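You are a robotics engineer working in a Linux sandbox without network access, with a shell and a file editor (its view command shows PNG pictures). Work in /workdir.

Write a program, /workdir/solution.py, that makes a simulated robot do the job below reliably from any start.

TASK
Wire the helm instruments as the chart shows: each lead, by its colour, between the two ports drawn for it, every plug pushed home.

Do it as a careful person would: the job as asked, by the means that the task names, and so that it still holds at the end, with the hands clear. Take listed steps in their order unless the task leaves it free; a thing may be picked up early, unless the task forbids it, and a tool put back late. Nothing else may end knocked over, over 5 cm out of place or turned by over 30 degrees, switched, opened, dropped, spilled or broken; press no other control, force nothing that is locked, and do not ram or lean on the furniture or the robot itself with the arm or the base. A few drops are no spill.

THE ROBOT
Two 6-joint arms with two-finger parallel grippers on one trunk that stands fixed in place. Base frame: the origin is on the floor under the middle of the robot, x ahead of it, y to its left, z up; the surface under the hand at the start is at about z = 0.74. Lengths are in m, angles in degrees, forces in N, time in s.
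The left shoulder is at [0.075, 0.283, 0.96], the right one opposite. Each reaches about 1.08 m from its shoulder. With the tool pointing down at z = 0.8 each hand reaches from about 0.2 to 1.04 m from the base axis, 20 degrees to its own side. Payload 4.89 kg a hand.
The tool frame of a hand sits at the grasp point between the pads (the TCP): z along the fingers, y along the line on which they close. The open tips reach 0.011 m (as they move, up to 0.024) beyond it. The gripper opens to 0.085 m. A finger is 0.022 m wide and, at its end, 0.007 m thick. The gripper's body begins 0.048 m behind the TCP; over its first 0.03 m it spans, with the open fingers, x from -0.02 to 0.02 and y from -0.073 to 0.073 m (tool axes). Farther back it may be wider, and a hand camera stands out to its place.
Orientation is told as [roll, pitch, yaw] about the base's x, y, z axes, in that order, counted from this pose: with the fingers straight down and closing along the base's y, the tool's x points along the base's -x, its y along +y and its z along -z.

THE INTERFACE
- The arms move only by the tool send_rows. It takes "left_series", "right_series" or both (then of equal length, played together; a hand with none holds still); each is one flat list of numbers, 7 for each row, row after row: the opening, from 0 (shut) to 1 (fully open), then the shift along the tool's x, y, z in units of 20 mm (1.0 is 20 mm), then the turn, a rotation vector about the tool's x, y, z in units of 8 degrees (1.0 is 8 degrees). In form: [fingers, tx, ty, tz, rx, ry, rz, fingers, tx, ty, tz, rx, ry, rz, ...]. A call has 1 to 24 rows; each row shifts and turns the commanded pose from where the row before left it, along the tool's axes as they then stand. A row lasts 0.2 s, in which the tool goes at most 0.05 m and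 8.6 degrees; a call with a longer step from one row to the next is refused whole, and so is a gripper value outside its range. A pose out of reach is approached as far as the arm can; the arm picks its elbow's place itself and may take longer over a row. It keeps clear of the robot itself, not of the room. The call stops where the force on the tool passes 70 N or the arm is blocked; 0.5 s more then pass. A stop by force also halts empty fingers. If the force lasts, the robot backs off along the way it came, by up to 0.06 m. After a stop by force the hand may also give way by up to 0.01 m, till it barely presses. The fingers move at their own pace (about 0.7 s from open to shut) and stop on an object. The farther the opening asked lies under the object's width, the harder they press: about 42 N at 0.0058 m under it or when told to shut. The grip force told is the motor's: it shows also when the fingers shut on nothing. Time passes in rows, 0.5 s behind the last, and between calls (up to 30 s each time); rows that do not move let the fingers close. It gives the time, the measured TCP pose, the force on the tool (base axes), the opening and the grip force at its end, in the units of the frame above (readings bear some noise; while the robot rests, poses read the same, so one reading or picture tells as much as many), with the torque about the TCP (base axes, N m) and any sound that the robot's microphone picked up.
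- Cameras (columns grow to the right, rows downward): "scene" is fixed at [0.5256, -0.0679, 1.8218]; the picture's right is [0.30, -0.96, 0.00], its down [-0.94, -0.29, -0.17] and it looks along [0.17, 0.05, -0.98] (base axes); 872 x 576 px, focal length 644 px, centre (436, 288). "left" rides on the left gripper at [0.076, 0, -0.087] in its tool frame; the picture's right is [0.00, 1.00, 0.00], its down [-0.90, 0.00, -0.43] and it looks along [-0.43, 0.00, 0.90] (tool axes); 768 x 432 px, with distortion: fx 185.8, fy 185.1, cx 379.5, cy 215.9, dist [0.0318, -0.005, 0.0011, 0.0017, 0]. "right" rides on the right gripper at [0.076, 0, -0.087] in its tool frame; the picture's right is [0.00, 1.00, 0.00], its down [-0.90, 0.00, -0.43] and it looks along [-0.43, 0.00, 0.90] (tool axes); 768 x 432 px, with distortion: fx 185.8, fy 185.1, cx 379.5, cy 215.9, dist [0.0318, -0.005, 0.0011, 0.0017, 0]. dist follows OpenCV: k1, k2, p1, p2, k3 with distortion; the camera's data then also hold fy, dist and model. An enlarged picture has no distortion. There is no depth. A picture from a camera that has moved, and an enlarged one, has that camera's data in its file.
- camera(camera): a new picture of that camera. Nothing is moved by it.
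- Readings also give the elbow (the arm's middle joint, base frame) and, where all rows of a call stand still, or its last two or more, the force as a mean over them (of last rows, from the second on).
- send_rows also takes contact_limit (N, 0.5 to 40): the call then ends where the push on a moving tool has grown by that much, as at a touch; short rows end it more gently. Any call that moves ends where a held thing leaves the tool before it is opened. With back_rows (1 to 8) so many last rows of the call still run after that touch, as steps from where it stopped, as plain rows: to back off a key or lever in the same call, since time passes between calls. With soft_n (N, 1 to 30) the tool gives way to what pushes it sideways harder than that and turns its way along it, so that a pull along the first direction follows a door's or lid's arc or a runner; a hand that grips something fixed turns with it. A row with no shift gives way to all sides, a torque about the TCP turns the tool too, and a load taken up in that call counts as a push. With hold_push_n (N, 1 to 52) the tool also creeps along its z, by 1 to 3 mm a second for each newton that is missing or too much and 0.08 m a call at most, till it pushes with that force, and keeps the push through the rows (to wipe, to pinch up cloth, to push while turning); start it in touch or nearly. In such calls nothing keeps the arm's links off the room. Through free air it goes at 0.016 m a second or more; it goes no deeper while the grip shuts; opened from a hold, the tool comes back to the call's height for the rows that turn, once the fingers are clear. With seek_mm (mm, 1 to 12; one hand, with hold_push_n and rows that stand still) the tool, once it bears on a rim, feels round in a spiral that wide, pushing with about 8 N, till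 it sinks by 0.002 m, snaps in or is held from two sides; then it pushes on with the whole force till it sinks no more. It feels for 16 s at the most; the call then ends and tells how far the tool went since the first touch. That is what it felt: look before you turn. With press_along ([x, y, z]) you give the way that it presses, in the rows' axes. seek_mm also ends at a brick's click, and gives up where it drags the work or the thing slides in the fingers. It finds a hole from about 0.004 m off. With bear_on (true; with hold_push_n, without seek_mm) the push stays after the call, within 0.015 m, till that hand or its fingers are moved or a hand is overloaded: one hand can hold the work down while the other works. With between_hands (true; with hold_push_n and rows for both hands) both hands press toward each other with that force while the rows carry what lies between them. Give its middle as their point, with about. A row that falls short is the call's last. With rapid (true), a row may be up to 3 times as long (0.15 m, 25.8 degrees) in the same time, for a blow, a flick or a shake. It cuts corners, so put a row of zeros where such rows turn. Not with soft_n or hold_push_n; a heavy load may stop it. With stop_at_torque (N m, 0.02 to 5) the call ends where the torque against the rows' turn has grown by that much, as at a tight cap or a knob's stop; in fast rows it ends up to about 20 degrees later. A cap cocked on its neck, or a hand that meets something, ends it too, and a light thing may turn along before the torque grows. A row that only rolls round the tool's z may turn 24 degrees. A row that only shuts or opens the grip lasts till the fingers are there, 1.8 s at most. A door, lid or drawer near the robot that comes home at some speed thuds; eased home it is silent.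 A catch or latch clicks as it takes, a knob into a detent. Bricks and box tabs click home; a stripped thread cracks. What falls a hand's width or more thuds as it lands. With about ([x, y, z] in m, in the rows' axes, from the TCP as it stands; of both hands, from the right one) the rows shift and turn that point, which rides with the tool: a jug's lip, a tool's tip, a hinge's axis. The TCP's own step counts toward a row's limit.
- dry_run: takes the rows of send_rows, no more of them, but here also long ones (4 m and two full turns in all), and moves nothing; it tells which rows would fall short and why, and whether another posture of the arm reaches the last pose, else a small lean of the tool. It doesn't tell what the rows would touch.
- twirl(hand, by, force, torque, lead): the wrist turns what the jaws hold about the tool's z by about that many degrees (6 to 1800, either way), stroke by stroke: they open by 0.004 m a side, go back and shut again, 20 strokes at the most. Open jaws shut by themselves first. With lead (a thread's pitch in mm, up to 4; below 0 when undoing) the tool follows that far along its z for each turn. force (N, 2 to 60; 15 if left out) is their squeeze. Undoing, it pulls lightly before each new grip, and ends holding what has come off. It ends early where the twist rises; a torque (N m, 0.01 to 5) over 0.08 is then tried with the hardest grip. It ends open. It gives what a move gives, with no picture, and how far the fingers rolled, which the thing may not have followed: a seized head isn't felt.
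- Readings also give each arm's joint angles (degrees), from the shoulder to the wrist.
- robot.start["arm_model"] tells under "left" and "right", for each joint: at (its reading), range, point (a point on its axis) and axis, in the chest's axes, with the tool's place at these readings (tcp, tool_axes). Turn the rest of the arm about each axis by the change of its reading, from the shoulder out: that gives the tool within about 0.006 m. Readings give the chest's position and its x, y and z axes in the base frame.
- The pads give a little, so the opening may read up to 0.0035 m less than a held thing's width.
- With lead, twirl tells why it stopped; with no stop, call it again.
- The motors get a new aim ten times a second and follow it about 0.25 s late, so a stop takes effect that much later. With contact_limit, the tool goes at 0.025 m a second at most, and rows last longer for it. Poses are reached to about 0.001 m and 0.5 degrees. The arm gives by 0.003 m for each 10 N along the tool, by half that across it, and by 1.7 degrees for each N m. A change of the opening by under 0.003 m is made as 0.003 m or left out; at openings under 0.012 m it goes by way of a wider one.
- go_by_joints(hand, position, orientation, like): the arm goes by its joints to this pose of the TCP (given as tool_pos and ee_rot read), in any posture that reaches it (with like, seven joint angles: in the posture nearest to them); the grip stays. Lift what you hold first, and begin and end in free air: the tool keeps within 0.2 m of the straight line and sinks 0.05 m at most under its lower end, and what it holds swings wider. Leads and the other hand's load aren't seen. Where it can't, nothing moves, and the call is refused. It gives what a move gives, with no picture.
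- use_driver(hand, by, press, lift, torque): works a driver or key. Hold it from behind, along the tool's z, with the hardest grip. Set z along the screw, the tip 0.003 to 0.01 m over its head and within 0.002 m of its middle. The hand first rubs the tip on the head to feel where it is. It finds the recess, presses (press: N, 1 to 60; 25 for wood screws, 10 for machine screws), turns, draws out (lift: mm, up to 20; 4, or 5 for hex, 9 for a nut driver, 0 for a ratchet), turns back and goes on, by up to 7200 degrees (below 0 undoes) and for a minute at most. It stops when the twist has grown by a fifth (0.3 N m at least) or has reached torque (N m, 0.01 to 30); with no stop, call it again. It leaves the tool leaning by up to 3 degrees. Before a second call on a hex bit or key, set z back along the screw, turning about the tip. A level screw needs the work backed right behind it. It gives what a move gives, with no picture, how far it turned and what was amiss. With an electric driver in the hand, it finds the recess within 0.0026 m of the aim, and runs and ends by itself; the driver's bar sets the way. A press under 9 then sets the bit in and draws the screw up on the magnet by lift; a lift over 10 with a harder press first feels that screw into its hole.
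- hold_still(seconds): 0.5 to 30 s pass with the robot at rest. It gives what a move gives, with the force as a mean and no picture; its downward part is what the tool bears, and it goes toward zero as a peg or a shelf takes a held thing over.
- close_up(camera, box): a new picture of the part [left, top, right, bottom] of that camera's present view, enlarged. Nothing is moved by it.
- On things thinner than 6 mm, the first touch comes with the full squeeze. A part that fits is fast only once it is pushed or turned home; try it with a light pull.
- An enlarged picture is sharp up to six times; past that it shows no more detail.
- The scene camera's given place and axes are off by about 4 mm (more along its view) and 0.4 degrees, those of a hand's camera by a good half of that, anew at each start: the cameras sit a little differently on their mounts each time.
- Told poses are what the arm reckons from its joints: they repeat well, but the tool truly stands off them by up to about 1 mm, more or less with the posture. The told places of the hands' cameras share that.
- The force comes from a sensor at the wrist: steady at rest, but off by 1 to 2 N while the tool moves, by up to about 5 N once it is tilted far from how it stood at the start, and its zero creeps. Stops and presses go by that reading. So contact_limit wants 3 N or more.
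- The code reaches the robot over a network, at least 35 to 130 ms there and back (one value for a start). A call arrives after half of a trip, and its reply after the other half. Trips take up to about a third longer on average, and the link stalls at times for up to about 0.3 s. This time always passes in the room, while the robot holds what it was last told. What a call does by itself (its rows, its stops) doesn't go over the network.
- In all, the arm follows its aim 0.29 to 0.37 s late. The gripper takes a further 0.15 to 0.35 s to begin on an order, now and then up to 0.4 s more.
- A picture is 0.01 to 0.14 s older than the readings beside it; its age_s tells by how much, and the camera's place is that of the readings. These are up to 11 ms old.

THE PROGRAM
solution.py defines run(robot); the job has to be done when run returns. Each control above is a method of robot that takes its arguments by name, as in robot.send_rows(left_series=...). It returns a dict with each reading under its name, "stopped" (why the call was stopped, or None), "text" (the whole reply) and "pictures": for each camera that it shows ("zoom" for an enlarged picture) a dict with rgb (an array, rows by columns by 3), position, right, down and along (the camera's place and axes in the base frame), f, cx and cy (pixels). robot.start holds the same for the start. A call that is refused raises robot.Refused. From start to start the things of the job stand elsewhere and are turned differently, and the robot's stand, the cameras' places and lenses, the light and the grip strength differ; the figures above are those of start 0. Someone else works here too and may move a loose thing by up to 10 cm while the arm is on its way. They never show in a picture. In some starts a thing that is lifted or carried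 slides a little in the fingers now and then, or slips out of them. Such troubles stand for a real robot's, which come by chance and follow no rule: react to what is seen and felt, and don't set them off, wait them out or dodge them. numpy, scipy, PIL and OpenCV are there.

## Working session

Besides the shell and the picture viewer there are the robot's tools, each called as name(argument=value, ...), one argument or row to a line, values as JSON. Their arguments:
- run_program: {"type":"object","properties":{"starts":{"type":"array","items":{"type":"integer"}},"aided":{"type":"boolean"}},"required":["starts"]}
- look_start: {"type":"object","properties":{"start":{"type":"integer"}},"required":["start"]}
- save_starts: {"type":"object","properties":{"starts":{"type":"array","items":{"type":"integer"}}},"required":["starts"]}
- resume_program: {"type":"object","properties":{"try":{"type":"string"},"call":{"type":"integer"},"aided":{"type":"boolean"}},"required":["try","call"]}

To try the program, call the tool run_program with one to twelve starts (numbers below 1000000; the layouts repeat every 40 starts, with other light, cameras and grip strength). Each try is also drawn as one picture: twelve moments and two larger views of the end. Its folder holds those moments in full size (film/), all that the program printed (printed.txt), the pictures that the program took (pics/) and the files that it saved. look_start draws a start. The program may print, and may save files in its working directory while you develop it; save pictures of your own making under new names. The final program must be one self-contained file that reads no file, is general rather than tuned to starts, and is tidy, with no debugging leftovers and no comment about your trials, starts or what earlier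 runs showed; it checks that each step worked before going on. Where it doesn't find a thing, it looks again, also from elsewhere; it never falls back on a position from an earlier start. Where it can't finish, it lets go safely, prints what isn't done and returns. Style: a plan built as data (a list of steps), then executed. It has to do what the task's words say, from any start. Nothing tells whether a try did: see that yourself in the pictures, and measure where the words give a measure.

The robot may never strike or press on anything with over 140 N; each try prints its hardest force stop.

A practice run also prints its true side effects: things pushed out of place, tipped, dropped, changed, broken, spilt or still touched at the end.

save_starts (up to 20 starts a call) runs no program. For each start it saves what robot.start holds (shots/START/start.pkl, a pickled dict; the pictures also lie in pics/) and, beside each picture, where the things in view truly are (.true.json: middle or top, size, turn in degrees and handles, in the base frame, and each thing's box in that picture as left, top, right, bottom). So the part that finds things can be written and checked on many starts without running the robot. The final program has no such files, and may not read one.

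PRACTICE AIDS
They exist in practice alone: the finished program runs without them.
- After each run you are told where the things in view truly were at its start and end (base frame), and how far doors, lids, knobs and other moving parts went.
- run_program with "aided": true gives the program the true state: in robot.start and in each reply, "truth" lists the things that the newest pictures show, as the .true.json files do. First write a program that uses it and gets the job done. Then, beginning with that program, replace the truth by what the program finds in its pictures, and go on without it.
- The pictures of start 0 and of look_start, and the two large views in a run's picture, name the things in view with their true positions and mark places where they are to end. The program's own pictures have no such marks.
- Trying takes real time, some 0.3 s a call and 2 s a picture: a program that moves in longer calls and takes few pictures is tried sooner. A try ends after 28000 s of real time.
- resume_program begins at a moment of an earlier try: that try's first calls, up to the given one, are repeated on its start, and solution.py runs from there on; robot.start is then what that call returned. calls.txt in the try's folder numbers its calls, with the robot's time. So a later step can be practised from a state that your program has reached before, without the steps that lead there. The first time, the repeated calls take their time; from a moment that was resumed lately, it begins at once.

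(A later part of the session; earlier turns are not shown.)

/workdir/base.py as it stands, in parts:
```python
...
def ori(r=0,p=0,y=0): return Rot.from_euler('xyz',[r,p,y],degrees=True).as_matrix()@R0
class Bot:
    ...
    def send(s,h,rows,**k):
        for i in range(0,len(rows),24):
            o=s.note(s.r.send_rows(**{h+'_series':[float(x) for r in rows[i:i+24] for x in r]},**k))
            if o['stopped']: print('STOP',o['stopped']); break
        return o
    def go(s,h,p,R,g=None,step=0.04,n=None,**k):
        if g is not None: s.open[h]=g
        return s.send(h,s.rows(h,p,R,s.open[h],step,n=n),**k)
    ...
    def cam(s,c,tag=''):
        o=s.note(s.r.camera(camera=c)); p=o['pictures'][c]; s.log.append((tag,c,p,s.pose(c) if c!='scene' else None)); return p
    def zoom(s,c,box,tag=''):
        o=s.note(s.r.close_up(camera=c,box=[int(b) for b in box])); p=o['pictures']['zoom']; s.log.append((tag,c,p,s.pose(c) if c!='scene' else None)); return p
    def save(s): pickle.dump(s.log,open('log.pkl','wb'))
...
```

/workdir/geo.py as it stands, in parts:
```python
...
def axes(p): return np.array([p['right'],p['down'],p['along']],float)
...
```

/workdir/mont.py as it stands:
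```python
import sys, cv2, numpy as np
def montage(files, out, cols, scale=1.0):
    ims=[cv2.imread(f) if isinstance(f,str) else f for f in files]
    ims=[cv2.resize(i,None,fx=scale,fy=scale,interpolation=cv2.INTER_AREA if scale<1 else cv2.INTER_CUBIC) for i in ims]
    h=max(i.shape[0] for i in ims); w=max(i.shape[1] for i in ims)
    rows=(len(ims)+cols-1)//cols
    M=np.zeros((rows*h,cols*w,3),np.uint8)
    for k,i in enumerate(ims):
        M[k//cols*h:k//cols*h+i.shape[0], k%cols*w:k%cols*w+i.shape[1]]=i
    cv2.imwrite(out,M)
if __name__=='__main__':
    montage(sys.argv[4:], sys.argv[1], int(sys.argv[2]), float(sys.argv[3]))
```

run_program(
  starts=[0],
  aided=true,
)

```text
start 0: the program ran to its end; ended at 51 s after 39 calls; force stops 0; side effects: none; picture: runs/006_start0/film.png
truly, at the start (base frame, m): red instrument lead middle [0.616, -0.046, 0.755]; red instrument plug middle [0.618, 0.239, 0.76], turned 1.0 degrees; red instrument plug middle [0.613, -0.33, 0.76], turned 1.0 degrees; yellow instrument lead middle [0.661, 0.044, 0.755]; yellow instrument plug middle [0.665, 0.328, 0.76], turned 0.0 degrees; yellow instrument plug middle [0.659, -0.241, 0.76], turned 0.0 degrees; blue instrument lead middle [0.705, -0.027, 0.755]; blue instrument plug middle [0.709, 0.258, 0.76], turned 0.0 degrees; blue instrument plug middle [0.703, -0.311, 0.76], turned 0.0 degrees; green instrument lead middle [0.752, 0.062, 0.755]; green instrument plug middle [0.755, 0.347, 0.76], turned 1.0 degrees; green instrument plug middle [0.749, -0.222, 0.76], turned 0.0 degrees
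truly, at the end (base frame, m): red instrument lead middle [0.616, -0.046, 0.755]; red instrument plug middle [0.619, 0.239, 0.76], turned 0.0 degrees; red instrument plug middle [0.612, -0.33, 0.76], turned 169.0 degrees; yellow instrument lead middle [0.661, 0.044, 0.755]; yellow instrument plug middle [0.665, 0.328, 0.76], turned 0.0 degrees; yellow instrument plug middle [0.658, -0.241, 0.76], turned 154.0 degrees; blue instrument lead middle [0.705, -0.027, 0.755]; blue instrument plug middle [0.71, 0.258, 0.76], turned 7.0 degrees; blue instrument plug middle [0.703, -0.311, 0.76], turned 47.0 degrees; green instrument lead middle [0.736, 0.035, 0.764]; green instrument plug middle [0.828, 0.154, 0.797], turned -98.0 degrees; green instrument plug middle [0.745, -0.218, 0.76], turned 173.0 degrees
.8 None []
in7 t 23.9 [0.8136, 0.1543, 0.8161] [-0.2, -14.7, -0.5] F [-7.2, -0.3, -0.5] T [-0.21, 0.06, -0.06] gap 0.0155 41.6 None []
in8 t 25.3 [0.8148, 0.154, 0.8158] [-0.1, -14.6, -0.5] F [-7.3, 0.0, -0.2] T [-0.13, 0.1, 0.0] gap 0.0155 41.4 None []
in9 t 26.8 [0.8152, 0.1541, 0.8158] [-0.2, -14.6, -0.6] F [-8.3, -1.2, 0.1] T [-0.13, 0.13, -0.05] gap 0.0155 42.2 None []
in10 t 28.2 [0.8166, 0.1539, 0.8159] [-0.2, -14.5, -0.6] F [-9.7, -0.9, -0.1] T [-0.17, 0.03, -0.06] gap 0.0155 42.0 None []
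in11 t 29.8 [0.8169, 0.1539, 0.8159] [-0.2, -14.4, -0.6] F [-11.4, -1.6, 0.0] T [-0.15, 0.09, -0.06] gap 0.0155 41.5 None []
in12 t 31.2 [0.8171, 0.1539, 0.8161] [-0.1, -14.4, -0.5] F [-12.8, 0.2, 0.4] T [-0.09, 0.13, 0.0] gap 0.0155 42.1 None []
in13 t 32.6 [0.8178, 0.154, 0.8161] [-0.1, -14.2, -0.5] F [-14.4, 0.2, 0.4] T [-0.11, 0.3, 0.0] gap 0.0155 41.9 None []
in14 t 34.0 [0.818, 0.154, 0.8161] [-0.1, -14.2, -0.5] F [-16.1, 0.2, 0.6] T [-0.07, 0.26, 0.01] gap 0.0155 41.4 None []
in15 t 35.6 [0.8184, 0.1536, 0.8161] [-0.1, -14.1, -0.6] F [-18.4, 0.4, 0.5] T [-0.14, 0.31, -0.01] gap 0.0155 41.8 None []
in16 t 37.0 [0.8204, 0.1539, 0.8161] [-0.2, -14.3, -0.6] F [-17.5, -0.4, 1.8] T [-0.14, 0.22, -0.05] gap 0.0155 41.9 None []
in17 t 38.4 [0.8215, 0.1537, 0.8159] [-0.1, -14.2, -0.6] F [-17.3, 0.1, 0.8] T [-0.15, 0.26, -0.04] gap 0.0155 42.3 None ['heard: snap']
in18 t 39.8 [0.8227, 0.1538, 0.8159] [-0.1, -14.3, -0.5] F [-17.2, 0.4, 2.6] T [-0.16, 0.26, -0.04] gap 0.0155 42.0 None []
in19 t 41.2 [0.8231, 0.1538, 0.816] [-0.1, -14.2, -0.6] F [-18.5, 0.6, 1.3] T [-0.17, 0.26, -0.05] gap 0.0155 41.9 None []
in20 t 42.6 [0.8231, 0.1538, 0.8159] [-0.1, -14.2, -0.6] F [-20.3, 1.0, 3.1] T [-0.19, 0.25, -0.05] gap 0.0155 42.0 None []
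in21 t 44.0 [0.8231, 0.1538, 0.8158] [-0.1, -14.0, -0.5] F [-27.1, 2.2, 4.7] T [-0.13, 0.26, -0.02] gap 0.0155 41.8 None []
    {'name': 'green instrument plug', 'centre': [0.828, 0.154, 0.797], 'yaw': -99.0, 'tilt': 89, 'foot_top_z': [0.788, 0.806]}
    {'name': 'green instrument plug', 'centre': [0.745, -0.218, 0.76], 'yaw': 174.0, 'tilt': 90, 'foot_top_z': [0.749, 0.771]}
open t 46.9 [0.8231, 0.1539, 0.8158] [-0.1, -14.1, -0.6] F [-0.3, 0.8, 1.2] T [-0.15, 0.0, -0.01] gap 0.0304 0.1 None []
    {'name': 'green instrument plug', 'centre': [0.828, 0.154, 0.797], 'yaw': -98.0, 'tilt': 90, 'foot_top_z': [0.788, 0.806]}
    {'name': 'green instrument plug', 'centre': [0.745, -0.218, 0.76], 'yaw': 173.0, 'tilt': 90, 'foot_top_z': [0.749, 0.771]}
```

```bash
cd /workdir; head -12 runs/006_start0/printed.txt | cut -c1-200; python3 mont.py tmp/a.png 3 0.6 $(ls runs/006_start0/pics/*zoom.png | grep -v 000_)
```

```text
shut t 5.8 [0.755, 0.342, 0.7785] [0.1, -15.0, 89.6] F [-0.2, 0.7, -0.2] T [-0.11, -0.06, 0.0] gap 0.0155 42.6 None []
near t 12.3 [0.8075, 0.1549, 0.817] [-0.1, -15.1, -0.4] F [-0.3, 1.3, 1.1] T [-0.22, 0.01, -0.02] gap 0.0155 41.6 None []
    {'name': 'green instrument plug', 'centre': [0.812, 0.155, 0.798], 'yaw': -88.0, 'tilt': 90, 'foot_top_z': [0.79, 0.807]}
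    {'name': 'green instrument plug', 'centre': [0.744, -0.218, 0.76], 'yaw': 175.0, 'tilt': 90, 'foot_top_z': [0.749, 0.771]}
in0 t 13.9 [0.8084, 0.155, 0.8172] [-0.1, -15.0, -0.4] F [-0.6, 1.1, 0.9] T [-0.17, -0.04, -0.03] gap 0.0155 42.0 None []
in1 t 15.3 [0.8096, 0.1545, 0.817] [-0.1, -15.0, -0.4] F [-0.6, 1.3, 0.4] T [-0.2, -0.09, -0.02] gap 0.0155 41.8 None []
in2 t 16.7 [0.8103, 0.1548, 0.8171] [-0.1, -15.0, -0.4] F [-0.7, 0.7, 0.4] T [-0.12, -0.11, -0.02] gap 0.0155 42.5 None []
in3 t 18.1 [0.812, 0.1547, 0.8168] [-0.1, -15.0, -0.4] F [-0.7, 1.0, 0.4] T [-0.16, -0.08, -0.02] gap 0.0155 41.8 None []
in4 t 19.5 [0.8123, 0.1548, 0.8168] [-0.2, -15.0, -0.5] F [-2.1, 0.3, 0.0] T [-0.23, -0.08, -0.07] gap 0.0155 42.0 None []
in5 t 20.9 [0.8125, 0.1548, 0.8166] [-0.2, -14.9, -0.5] F [-3.6, 0.2, 0.1] T [-0.23, -0.02, -0.07] gap 0.0155 42.1 None []
in6 t 22.3 [0.8135, 0.1543, 0.8161] [-0.1, -14.8, -0.5] F [-6.3, 0.6, 0.1] T [-0.19, -0.01, -0.04] gap 0.0155 41.8 None []
in7 t 23.9 [0.8136, 0.1543, 0.8161] [-0.2, -14.7, -0.5] F [-7.2, -0.3, -0.5] T [-0.21, 0.06, -0.06] gap 0.0155 41.6 None []
```

View /workdir/tmp/a.png

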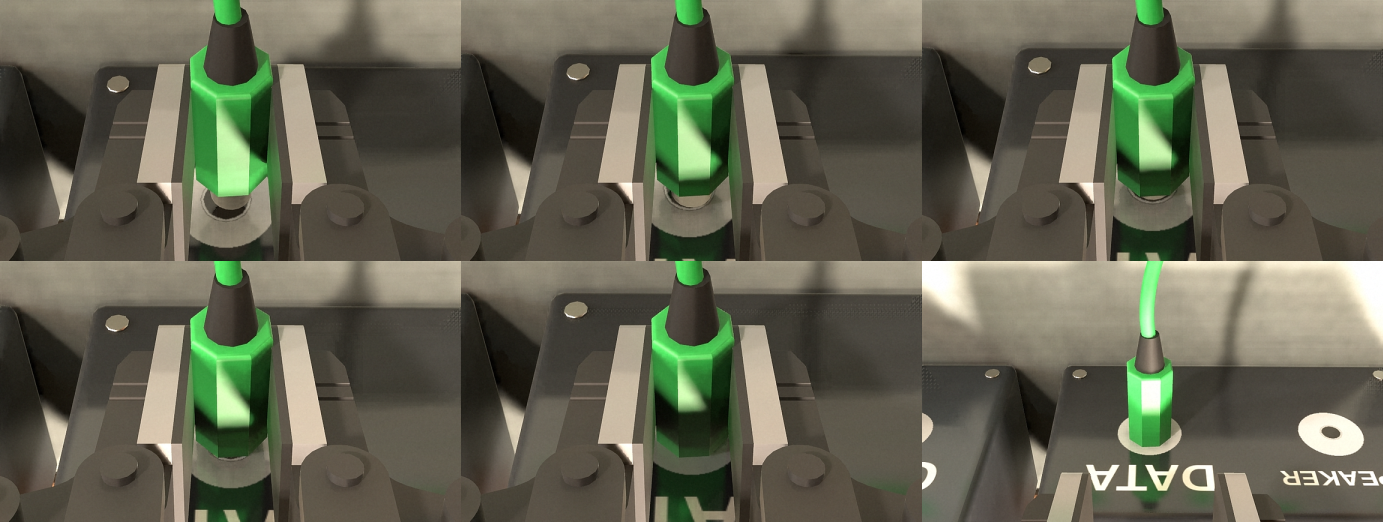

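```bash
cd /workdir; python3 - <<'E'
from geo import *
from base import *
from mont import montage
ims=[];M=[]
for s in range(40):
    st=pickle.load(open(f'shots/{s}/start.pkl','rb'))
    for h in ['left','right']:
        p=st['pictures'][h]; R=ori(*st[h+'_ee_rot']); t=np.array(st[h+'_tool_pos'])
        M.append(np.r_[R.T@(p['position']-t),(axes(p)@R)[2],p['f'],p['fy'],p['cx'],p['cy'],p['dist'][0],st[h+'_finger_gap'],p['rgb'].shape[1]])
        if s%3==0 and len(ims)<24: ims.append(p['rgb'][230:310,260:500,::-1])
M=np.array(M); np.set_printoptions(suppress=True,precision=4); print(M.mean(0)); print(M.std(0))
montage(ims,'tmp/a.png',4,1.8)
# reach
def stretch(h,P,R):
    base=np.array([0.06,0.42 if h=='left' else -0.42,0.96]); sg=1 if h=='left' else -1
    W=P-0.242*R[:,2]-base; r=np.hypot(W[0],W[1]); a=np.arctan2(W[1],W[0])+sg*np.arcsin(0.134/r)
    n=np.array([-np.sin(a),np.cos(a),0]); a5=np.cross(R[:,2],n); a5/=np.linalg.norm(a5)
    V=W-0.1*a5; V-=n*(V@n); return np.linalg.norm(V)
st=pickle.load(open('shots/0/start.pkl','rb'))
print(stretch('left',np.array(st['left_tool_pos']),ori()), np.sqrt(.425**2+.392**2+2*.425*.392*np.cos(np.radians(93))))
plugs={'gL':((0.755,0.347),90,0.154),'gR':((0.749,-0.222),-90,-0.098),'bL':((0.709,0.258),90,-0.045),'bR':((0.703,-0.311),-90,-0.24),'yL':((0.665,0.328),90,0.062),'yR':((0.659,-0.241),-90,-0.332),'rL':((0.618,0.239),90,0.352),'rR':((0.613,-0.33),-90,0.009)}
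for dx,dy in [(0.05,-0.116),(0.05,-0.045),(0.05,0),(0.05,0.075),(0,-0.116),(0,0.09)]:
    print(dx,dy)
    for k,(p,yaw,py) in plugs.items():
        o=[]
        for h in ['left','right']:
            sg=1 if h=='left' else -1
            R=ori(0,-20,yaw); a=stretch(h,np.array([p[0]+dx,p[1]+dy,0.76])-0.019*R[:,2],R); b=[]
            for roll in (0,15,25):
                R=Rot.from_euler('x',-sg*roll,degrees=True).as_matrix()@ori(0,-20,0); b.append(stretch(h,np.array([0.829+dx,py+dy,0.797])-0.019*R[:,2],R))
            o.append((max(a,b[0]),h,round(a,3),np.round(b,3).tolist()))
        o.sort()
        if o[0][0]>0.76: print('  ',k,[x[1:] for x in o])
E
```

```text
[  0.0758  -0.0001  -0.0871  -0.4303  -0.0001   0.9027 185.8    185.1
 379.5    215.9      0.0318   0.0852 768.    ]
[0.0007 0.0007 0.0002 0.0009 0.001  0.0004 0.     0.     0.     0.
 0.     0.0001 0.    ]
0.5628501453163527 0.5628948919468457
0.05 -0.116
0.05 -0.045
   bL [('right', np.float64(0.777), [0.697, 0.674, 0.661]), ('left', np.float64(0.65), [0.787, 0.754, 0.736])]
0.05 0
   bL [('left', np.float64(0.633), [0.762, 0.731, 0.715]), ('right', np.float64(0.806), [0.717, 0.691, 0.677])]
0.05 0.075
0 -0.116
0 0.09
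```

View /workdir/tmp/a.png

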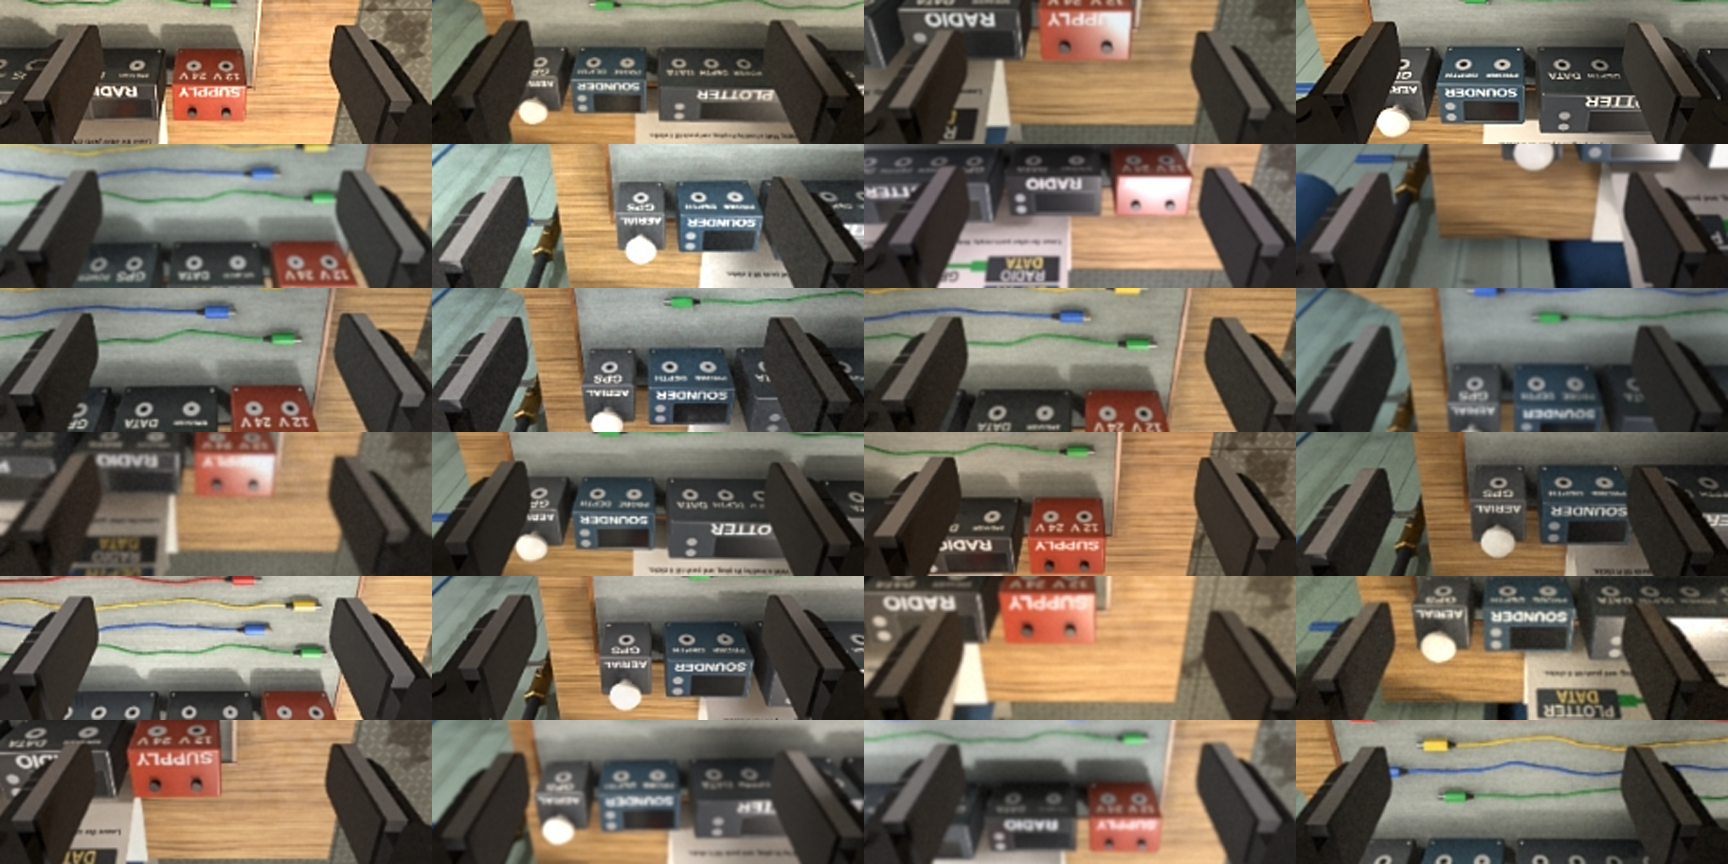

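```bash
mkdir -p /workdir/src; cd /workdir; cat > src/a_head.py <<'E'
"""Wire the helm instruments: four coloured leads, each between the two ports that the chart gives."""
from dataclasses import dataclass, field, replace

import cv2
import numpy as np
from scipy import ndimage
from scipy.optimize import least_squares
from scipy.spatial.transform import Rotation

E
cat > src/b_geo.py <<'E'
# ---------------------------------------------------------------- geometry

UP = np.array([0.0, 0.0, 1.0])
FINGERS_DOWN = np.diag([-1.0, 1.0, -1.0])


def frame(position=(0, 0, 0), rotation=None):
    pose = np.eye(4)
    pose[:3, 3] = position
    if rotation is not None:
        pose[:3, :3] = rotation
    return pose


def turned(roll=0.0, pitch=0.0, yaw=0.0):
    return Rotation.from_euler("xyz", [roll, pitch, yaw], degrees=True).as_matrix()


def nudge(six):
    """The pose for a shift (m) and a rotation vector (degrees)."""
    return frame(six[:3], Rotation.from_rotvec(six[3:], degrees=True).as_matrix())


def shifted(pose, by):
    return frame(by) @ pose


def apply(pose, points):
    return np.asarray(points, float) @ pose[:3, :3].T + pose[:3, 3]


def inverse(pose):
    return np.linalg.inv(pose)


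def heading(pose):
    return float(np.degrees(np.arctan2(pose[1, 0], pose[0, 0])))


def wrapped(angle):
    return (angle + 180.0) % 360.0 - 180.0


def distance(one, other):
    return float(np.linalg.norm(one[:3, 3] - other[:3, 3]))


@dataclass
class View:
    """A picture with its camera's pose (axes: right, down, along) and lens."""
    rgb: np.ndarray
    pose: np.ndarray
    focal: np.ndarray
    centre: np.ndarray
    dist: np.ndarray

    @classmethod
    def of(cls, picture):
        axes = np.array([picture["right"], picture["down"], picture["along"]], float).T
        dist = picture.get("dist")
        return cls(np.asarray(picture["rgb"]), frame(picture["position"], Rotation.from_matrix(axes).as_matrix()),
                   np.array([picture["f"], picture.get("fy", picture["f"])], float),
                   np.array([picture["cx"], picture["cy"]], float),
                   np.zeros(5) if dist is None else np.asarray(dist, float))

    def project(self, points):
        local = apply(inverse(self.pose), points)
        depth = np.maximum(local[..., 2], 1e-6)
        x, y = local[..., 0] / depth, local[..., 1] / depth
        k1, k2, p1, p2, k3 = self.dist
        r2 = np.minimum(x * x + y * y, 7.0)
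        k = 1 + r2 * (k1 + r2 * (k2 + r2 * k3))
        x, y = np.clip(x, -9, 9), np.clip(y, -9, 9)
        bent = [x * k + 2 * p1 * x * y + p2 * (r2 + 2 * x * x), y * k + p1 * (r2 + 2 * y * y) + 2 * p2 * x * y]
        return np.stack(bent, -1) * self.focal + self.centre

    def holds(self, pixels, margin=0):
        size = np.array(self.rgb.shape[1::-1])
        return ((pixels >= margin) & (pixels <= size - 1 - margin)).all(-1)


def sample(image, pixels, border=cv2.BORDER_REPLICATE):
    """The image's values at a two-dimensional array of pixel places."""
    return cv2.remap(image, pixels.astype(np.float32), None, cv2.INTER_LINEAR, borderMode=border)


E
cat > src/c_fit.py <<'E'
# ---------------------------------------------------------------- fitting outlines to pictures

def brightness(view):
    return np.sqrt(view.rgb.astype(np.float32).mean(2) / 255)


def tint(rgb, colour):
    """How strongly each pixel shows a lead's colour: about 0 for grey, 0.5 or more on the lead."""
    r, g, b = np.moveaxis(rgb.astype(np.float32), -1, 0)
    high, low = {"red": (r, np.maximum(g, b)), "green": (g, np.maximum(r, b)),
                 "blue": (b, np.maximum(r, g)), "yellow": (np.minimum(r, 1.25 * g), b)}[colour]
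    return (high - low) / (np.maximum(high, low) + 20)


def edge_samples(view, pose, edges, inside, spacing):
    """Points along a model's edges, and in the picture the normals that point away from `inside`."""
    points, normals = [], []
    for start, end in edges:
        a, b, middle = view.project(apply(pose, [start, end, inside]))
        count = int(np.linalg.norm(b - a) / spacing)
        if count:
            normal = np.array([b[1] - a[1], a[0] - b[0]]) / np.linalg.norm(b - a)
            share = 0.1 + 0.8 * (np.arange(count)[:, None] + 0.5) / count
            points += list(start + share * (np.subtract(end, start)))
            normals += [normal * np.sign(normal @ (a - middle))] * count
    return np.reshape(points, (-1, 3)), np.reshape(normals, (-1, 2))


def finger_outline(view, pose):
    """The open pads' edges that stand dark against the background; normals point into the pads."""
    points, normals = [], []
    for side in (-1, 1):
        half, inner, outer = PAD_WIDTH / 2, side * FULL_OPENING / 2, side * (FULL_OPENING / 2 + PAD_THICKNESS)
        chain = np.array([[half, outer, OPEN_TIP], [half, inner, OPEN_TIP], [-half, inner, OPEN_TIP],
                          [-half, inner, OPEN_TIP - 0.03]])
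        p, n = edge_samples(view, pose, zip(chain, chain[1:]), [0, outer, OPEN_TIP - 0.02], 3)
        points.append(p)
        normals.append(-n)
    return np.vstack(points), np.vstack(normals)


def circle(x, radius, count, phase=0.0):
    """Points round the x axis."""
    angle = 2 * np.pi * (np.arange(count) + phase) / count
    return np.column_stack([np.full(count, x), radius * np.cos(angle), radius * np.sin(angle)])


def ring_outline(view, pose):
    """Both edges of the bright ring round a port; normals point away from the ring."""
    points, normals = [], []
    for radius, sign in ((RING_RADIUS, 1), (HOLE_RADIUS, -1)):
        rim = circle(0.0, radius, 72)
        pixels = view.project(apply(pose, rim))
        along = np.roll(pixels, -1, 0) - np.roll(pixels, 1, 0)
        normal = np.column_stack([along[:, 1], -along[:, 0]]) / np.linalg.norm(along, axis=1)[:, None]
        outward = np.sign(np.sum(normal * (pixels - pixels.mean(0)), 1))[:, None]
        points.append(rim)
        normals.append(sign * outward * normal)
    return np.vstack(points), np.vstack(normals)


PLUG_CORNERS = np.vstack([circle(x, BODY_WIDTH / 2 / np.cos(np.pi / 8), 8, 0.5) for x in (-BODY_HALF, BODY_HALF)])
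BOOT_CORNERS = np.vstack([circle(-BODY_HALF, 0.0068, 12), circle(-BODY_HALF - BOOT_LENGTH - 0.01, 0.0035, 12)])


def plug_outline(view, pose):
    """The silhouette of a plug's coloured body, but for the part behind its boot; normals point outward."""
    hull = cv2.convexHull(view.project(apply(pose, PLUG_CORNERS)).astype(np.float32), returnPoints=False)[:, 0]
    points, normals = edge_samples(view, pose, zip(PLUG_CORNERS[hull], PLUG_CORNERS[np.roll(hull, 1)]), np.zeros(3), 3)
    boot = cv2.convexHull(view.project(apply(pose, BOOT_CORNERS)).astype(np.float32))
    clear = [cv2.pointPolygonTest(boot, tuple(map(float, p)), False) < 0 for p in view.project(apply(pose, points))]
    return points[clear], normals[clear]


def falls(gradient, pixels, normals):
    """How steeply the image falls along each normal; pixels has one row of places for each normal."""
    slope = sample(gradient, pixels, cv2.BORDER_CONSTANT)
    return -np.sum(slope * normals[:, None], -1)


def fit_outline(view, image, outline, pose, spread, search):
    """Move a model from `pose` until its outline lies where the image falls along the outline's normals.

    spread: how far the six coordinates may be off (m, degrees, model axes); search: the same across the view (m).
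    Returns the pose and the share of the outline that was found in the picture."""
    def gradient(blur):
        return np.dstack([ndimage.gaussian_filter(image, blur, order=o) for o in ((0, 1), (1, 0))])

    points, normals = outline(view, pose)
    if len(points) < 12:
        return pose, 0.0
    pixels = view.project(apply(pose, points))
    pixel_size = apply(inverse(view.pose), apply(pose, points.mean(0)))[2] / view.focal[0]
    span = np.arange(-int(search / pixel_size / 2), int(search / pixel_size / 2) + 1) * 2.0
    shifts = np.stack(np.meshgrid(span, span), -1).reshape(-1, 2)
    coarse = gradient(3.0)
    support = np.concatenate([np.tanh(40 * falls(coarse, pixels[:, None] + part, normals)).mean(0)
                              for part in np.array_split(shifts, len(shifts) // 4000 + 1)])
    across = view.pose[:3, :2] @ shifts[support.argmax()] * pixel_size
    six = np.r_[pose[:3, :3].T @ across, 0, 0, 0]
    fine, spread = gradient(1.3), np.asarray(spread, float)
    for reach in (10, 6, 4, 3):
        points, normals = outline(view, pose @ nudge(six))
        if len(points) < 12:
            return pose, 0.0
        pixels = view.project(apply(pose @ nudge(six), points))
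        steps = np.arange(-reach, reach + 0.01, 0.25)
        slopes = falls(fine, pixels[:, None] + steps[:, None] * normals[:, None], normals)
        best = slopes.argmax(1)
        weight = np.clip(slopes.max(1) / 0.02, 0, 1) * (best > 0) * (best < len(steps) - 1)
        found = pixels + steps[best][:, None] * normals

        def misses(value):
            return np.sum((view.project(apply(pose @ nudge(value), points)) - found) * normals, 1)

        def residuals(value):
            miss, soft = misses(value), reach / 4
            return np.r_[weight * soft * np.sign(miss) * np.sqrt(np.log1p((miss / soft) ** 2)), 2 * value / spread]

        six = least_squares(residuals, six, x_scale=spread, max_nfev=25).x
    return pose @ nudge(six), float(np.mean((np.abs(misses(six)) < 1.8) & (weight > 0.4)))


E
cat > src/a_const.py <<'E'
FULL_OPENING = 0.085
PAD_WIDTH, PAD_THICKNESS = 0.022, 0.007
OPEN_TIP = 0.011
BODY_WIDTH, BODY_HALF, PIN_LENGTH, BOOT_LENGTH = 0.016, 0.015, 0.011, 0.012
RING_RADIUS, HOLE_RADIUS = 0.0112, 0.005

E
cat src/a_head.py src/a_const.py src/b_geo.py src/c_fit.py > lib.py
cat > dbg.py <<'E'
from lib import *
import pickle
def wr(f,rgb): cv2.imwrite(f,np.ascontiguousarray(rgb[...,::-1]))
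def draw(view,outline,pose,im=None,col=(255,0,255)):
    im=view.rgb.copy() if im is None else im
    p,n=outline(view,pose)
    for q in view.project(apply(pose,p)): cv2.circle(im,(int(q[0]*16),int(q[1]*16)),12,col,-1,cv2.LINE_AA,4)
    return im
def six(p): return np.r_[p[:3,3]*1000,Rotation.from_matrix(p[:3,:3]).as_rotvec(degrees=True)].round(2)
np.set_printoptions(suppress=True,precision=4,linewidth=200)
E
python3 - <<'E'
from dbg import *
from mont import montage
L=pickle.load(open('runs/003_start0/log.pkl','rb')); D={l[0]:l for l in L}
l=D['plugz2']; v=View.of(l[2]); tool=frame(*l[3])
mount=inverse(tool)@v.pose; mount[:3,3]=[0.076,0,-0.087]; v.pose=tool@mount
p,s=fit_outline(v,brightness(v),finger_outline,tool,[.003,.003,.003,.3,.3,.3],0.008)
print(six(inverse(tool)@p),s)
im=draw(v,finger_outline,p); ims=[im[220:,100:700,::-1]]
mount=inverse(p)@v.pose; print(mount)
L=pickle.load(open('runs/004_start0/log.pkl','rb')); D={l[0]:l for l in L}
hold=frame([0,0,0.019],(turned(0,-15,0)@FINGERS_DOWN).T)
for k in ['abovez','pre','held0','held1','frontz','near']:
    l=D[k]; v=View.of(l[2]); tool=frame(*l[3]); v.pose=tool@mount
    g=tool@hold if k not in('abovez','pre') else frame([0.755,0.347,0.76],turned(0,0,89.5))
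    q,s=fit_outline(v,tint(v.rgb,'green'),plug_outline,g,[.004,.004,.004,5,5,5],0.005)
    print(k,q[:3,3],six(inverse(g)@q),round(s,2))
    im=draw(v,plug_outline,q)
    if k=='frontz':
        g=frame([0.8435,0.154,0.797],turned(0,0,-0.6))
        q,s=fit_outline(v,brightness(v),ring_outline,g,[.004,.004,.004,1,1,1],0.008); print('ring',q[:3,3],s); draw(v,ring_outline,q,im)
    if k in('abovez','held1','frontz'): ims.append(im[:,234:534,::-1])
wr('tmp/a.png',np.hstack([cv2.resize(i,None,fx=1.3,fy=1.3) if i.shape[0]==435 else cv2.copyMakeBorder(i,0,566-i.shape[0],0,0,0) for i in ims])[...,::-1])
E
```

```text
[-0.21  0.15  2.94 -0.03  0.01  0.04] 0.8727272727272727
[[-0.0001 -0.9028 -0.4301  0.0762]
 [ 1.      0.0001 -0.0006 -0.0002]
 [ 0.0006 -0.4301  0.9028 -0.0899]
 [ 0.      0.      0.      1.    ]]
abovez [0.755  0.3562 0.7512] [ 9.16  0.04 -8.85 -2.47 -0.45 -0.35] 0.95
pre [0.755  0.3564 0.7538] [ 9.41  0.1  -6.24 -3.16  0.21 -0.56] 0.95
held0 [0.7552 0.3559 0.7534] [ 8.33 -0.05 -7.   -3.34 -4.01 -1.18] 0.75
held1 [0.7551 0.3562 0.8137] [ 8.39 -0.07 -6.97 -3.68 -3.64 -1.24] 0.74
frontz [0.7986 0.1597 0.7868] [ 8.16  0.08 -6.82 -3.12 -4.14  0.51] 0.84
ring [0.8394 0.1537 0.7996] 0.7569444444444444
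near [0.8205 0.1588 0.7857] [ 8.21  0.1  -6.97 -3.   -3.54  0.51] 0.86
```

View /workdir/tmp/a.png

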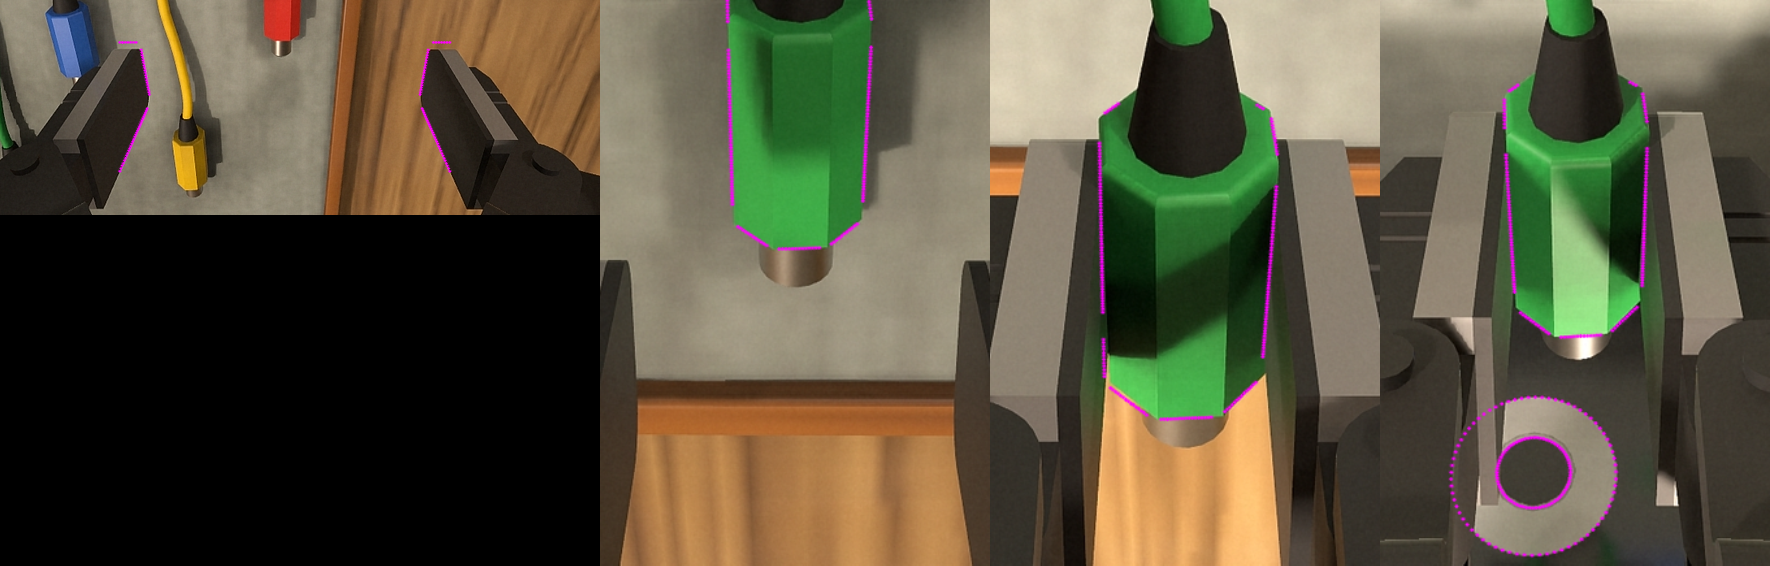

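```bash
cd /workdir; cat base.py > solution.py; cat >> solution.py <<'E'
def box(b,h,X,w=128):
    p,R=b.pose(h); c=R.T@(np.array(X)-p)-[0.076,0,-0.087]
    x=c[1]; y=-0.903*c[0]-0.43*c[2]; z=-0.43*c[0]+0.903*c[2]
    u=379.5+185.8*x/z; v=215.9+185.1*y/z
    return [u-w/2,v-w*0.28125,u+w/2,v+w*0.28125]
def run(robot):
    b=Bot(robot)
    for h,s in (('left',1),('right',-1)):
        b.go(h,[0.38,0.2*s,0.93],ori()); b.zoom(h,[282,222,478,312],'fingers')
        b.go(h,[0.60,0.2*s,0.95],ori(0,-20,0)); p=b.cam(h,'survey')
    print(list(robot.camera(camera='left').keys()))
    if abs(robot.start['left_tool_pos'][0]-0.5711)<0.001:
        h='left'; b.go('right',[0.4,-0.3,1.05],ori())
        R=ori(0,-20,90); G=np.array([0.665,0.328,0.76])
        for d in ([0,0,0.07],[0,0,0.03],[0,0.05,0.035],[0,0.09,0.035],[0,-0.03,0.05],[0.03,0.04,0.03],[-0.03,0.04,0.03]):
            b.go(h,G+d,R,step=0.03); b.send(h,[[1,0,0,0,0,0,0]]*2); b.zoom(h,box(b,h,G),'plug')
        R=ori(0,-20,0); G=np.array([0.8435,0.154,0.797])
        b.go(h,[0.7,0.2,0.88],R)
        for d in ([-0.07,0,0.017],[-0.10,0,0.017],[-0.04,0,0.017],[-0.05,0,0.06],[-0.07,0.025,0.017],[-0.07,-0.025,0.017],[-0.04,0.07,0.06],[-0.04,-0.07,0.06]):
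            b.go(h,G+d,R,step=0.03); b.send(h,[[1,0,0,0,0,0,0]]*2); b.zoom(h,box(b,h,G),'ring')
    b.save()
E
```

```text
(no output)
```

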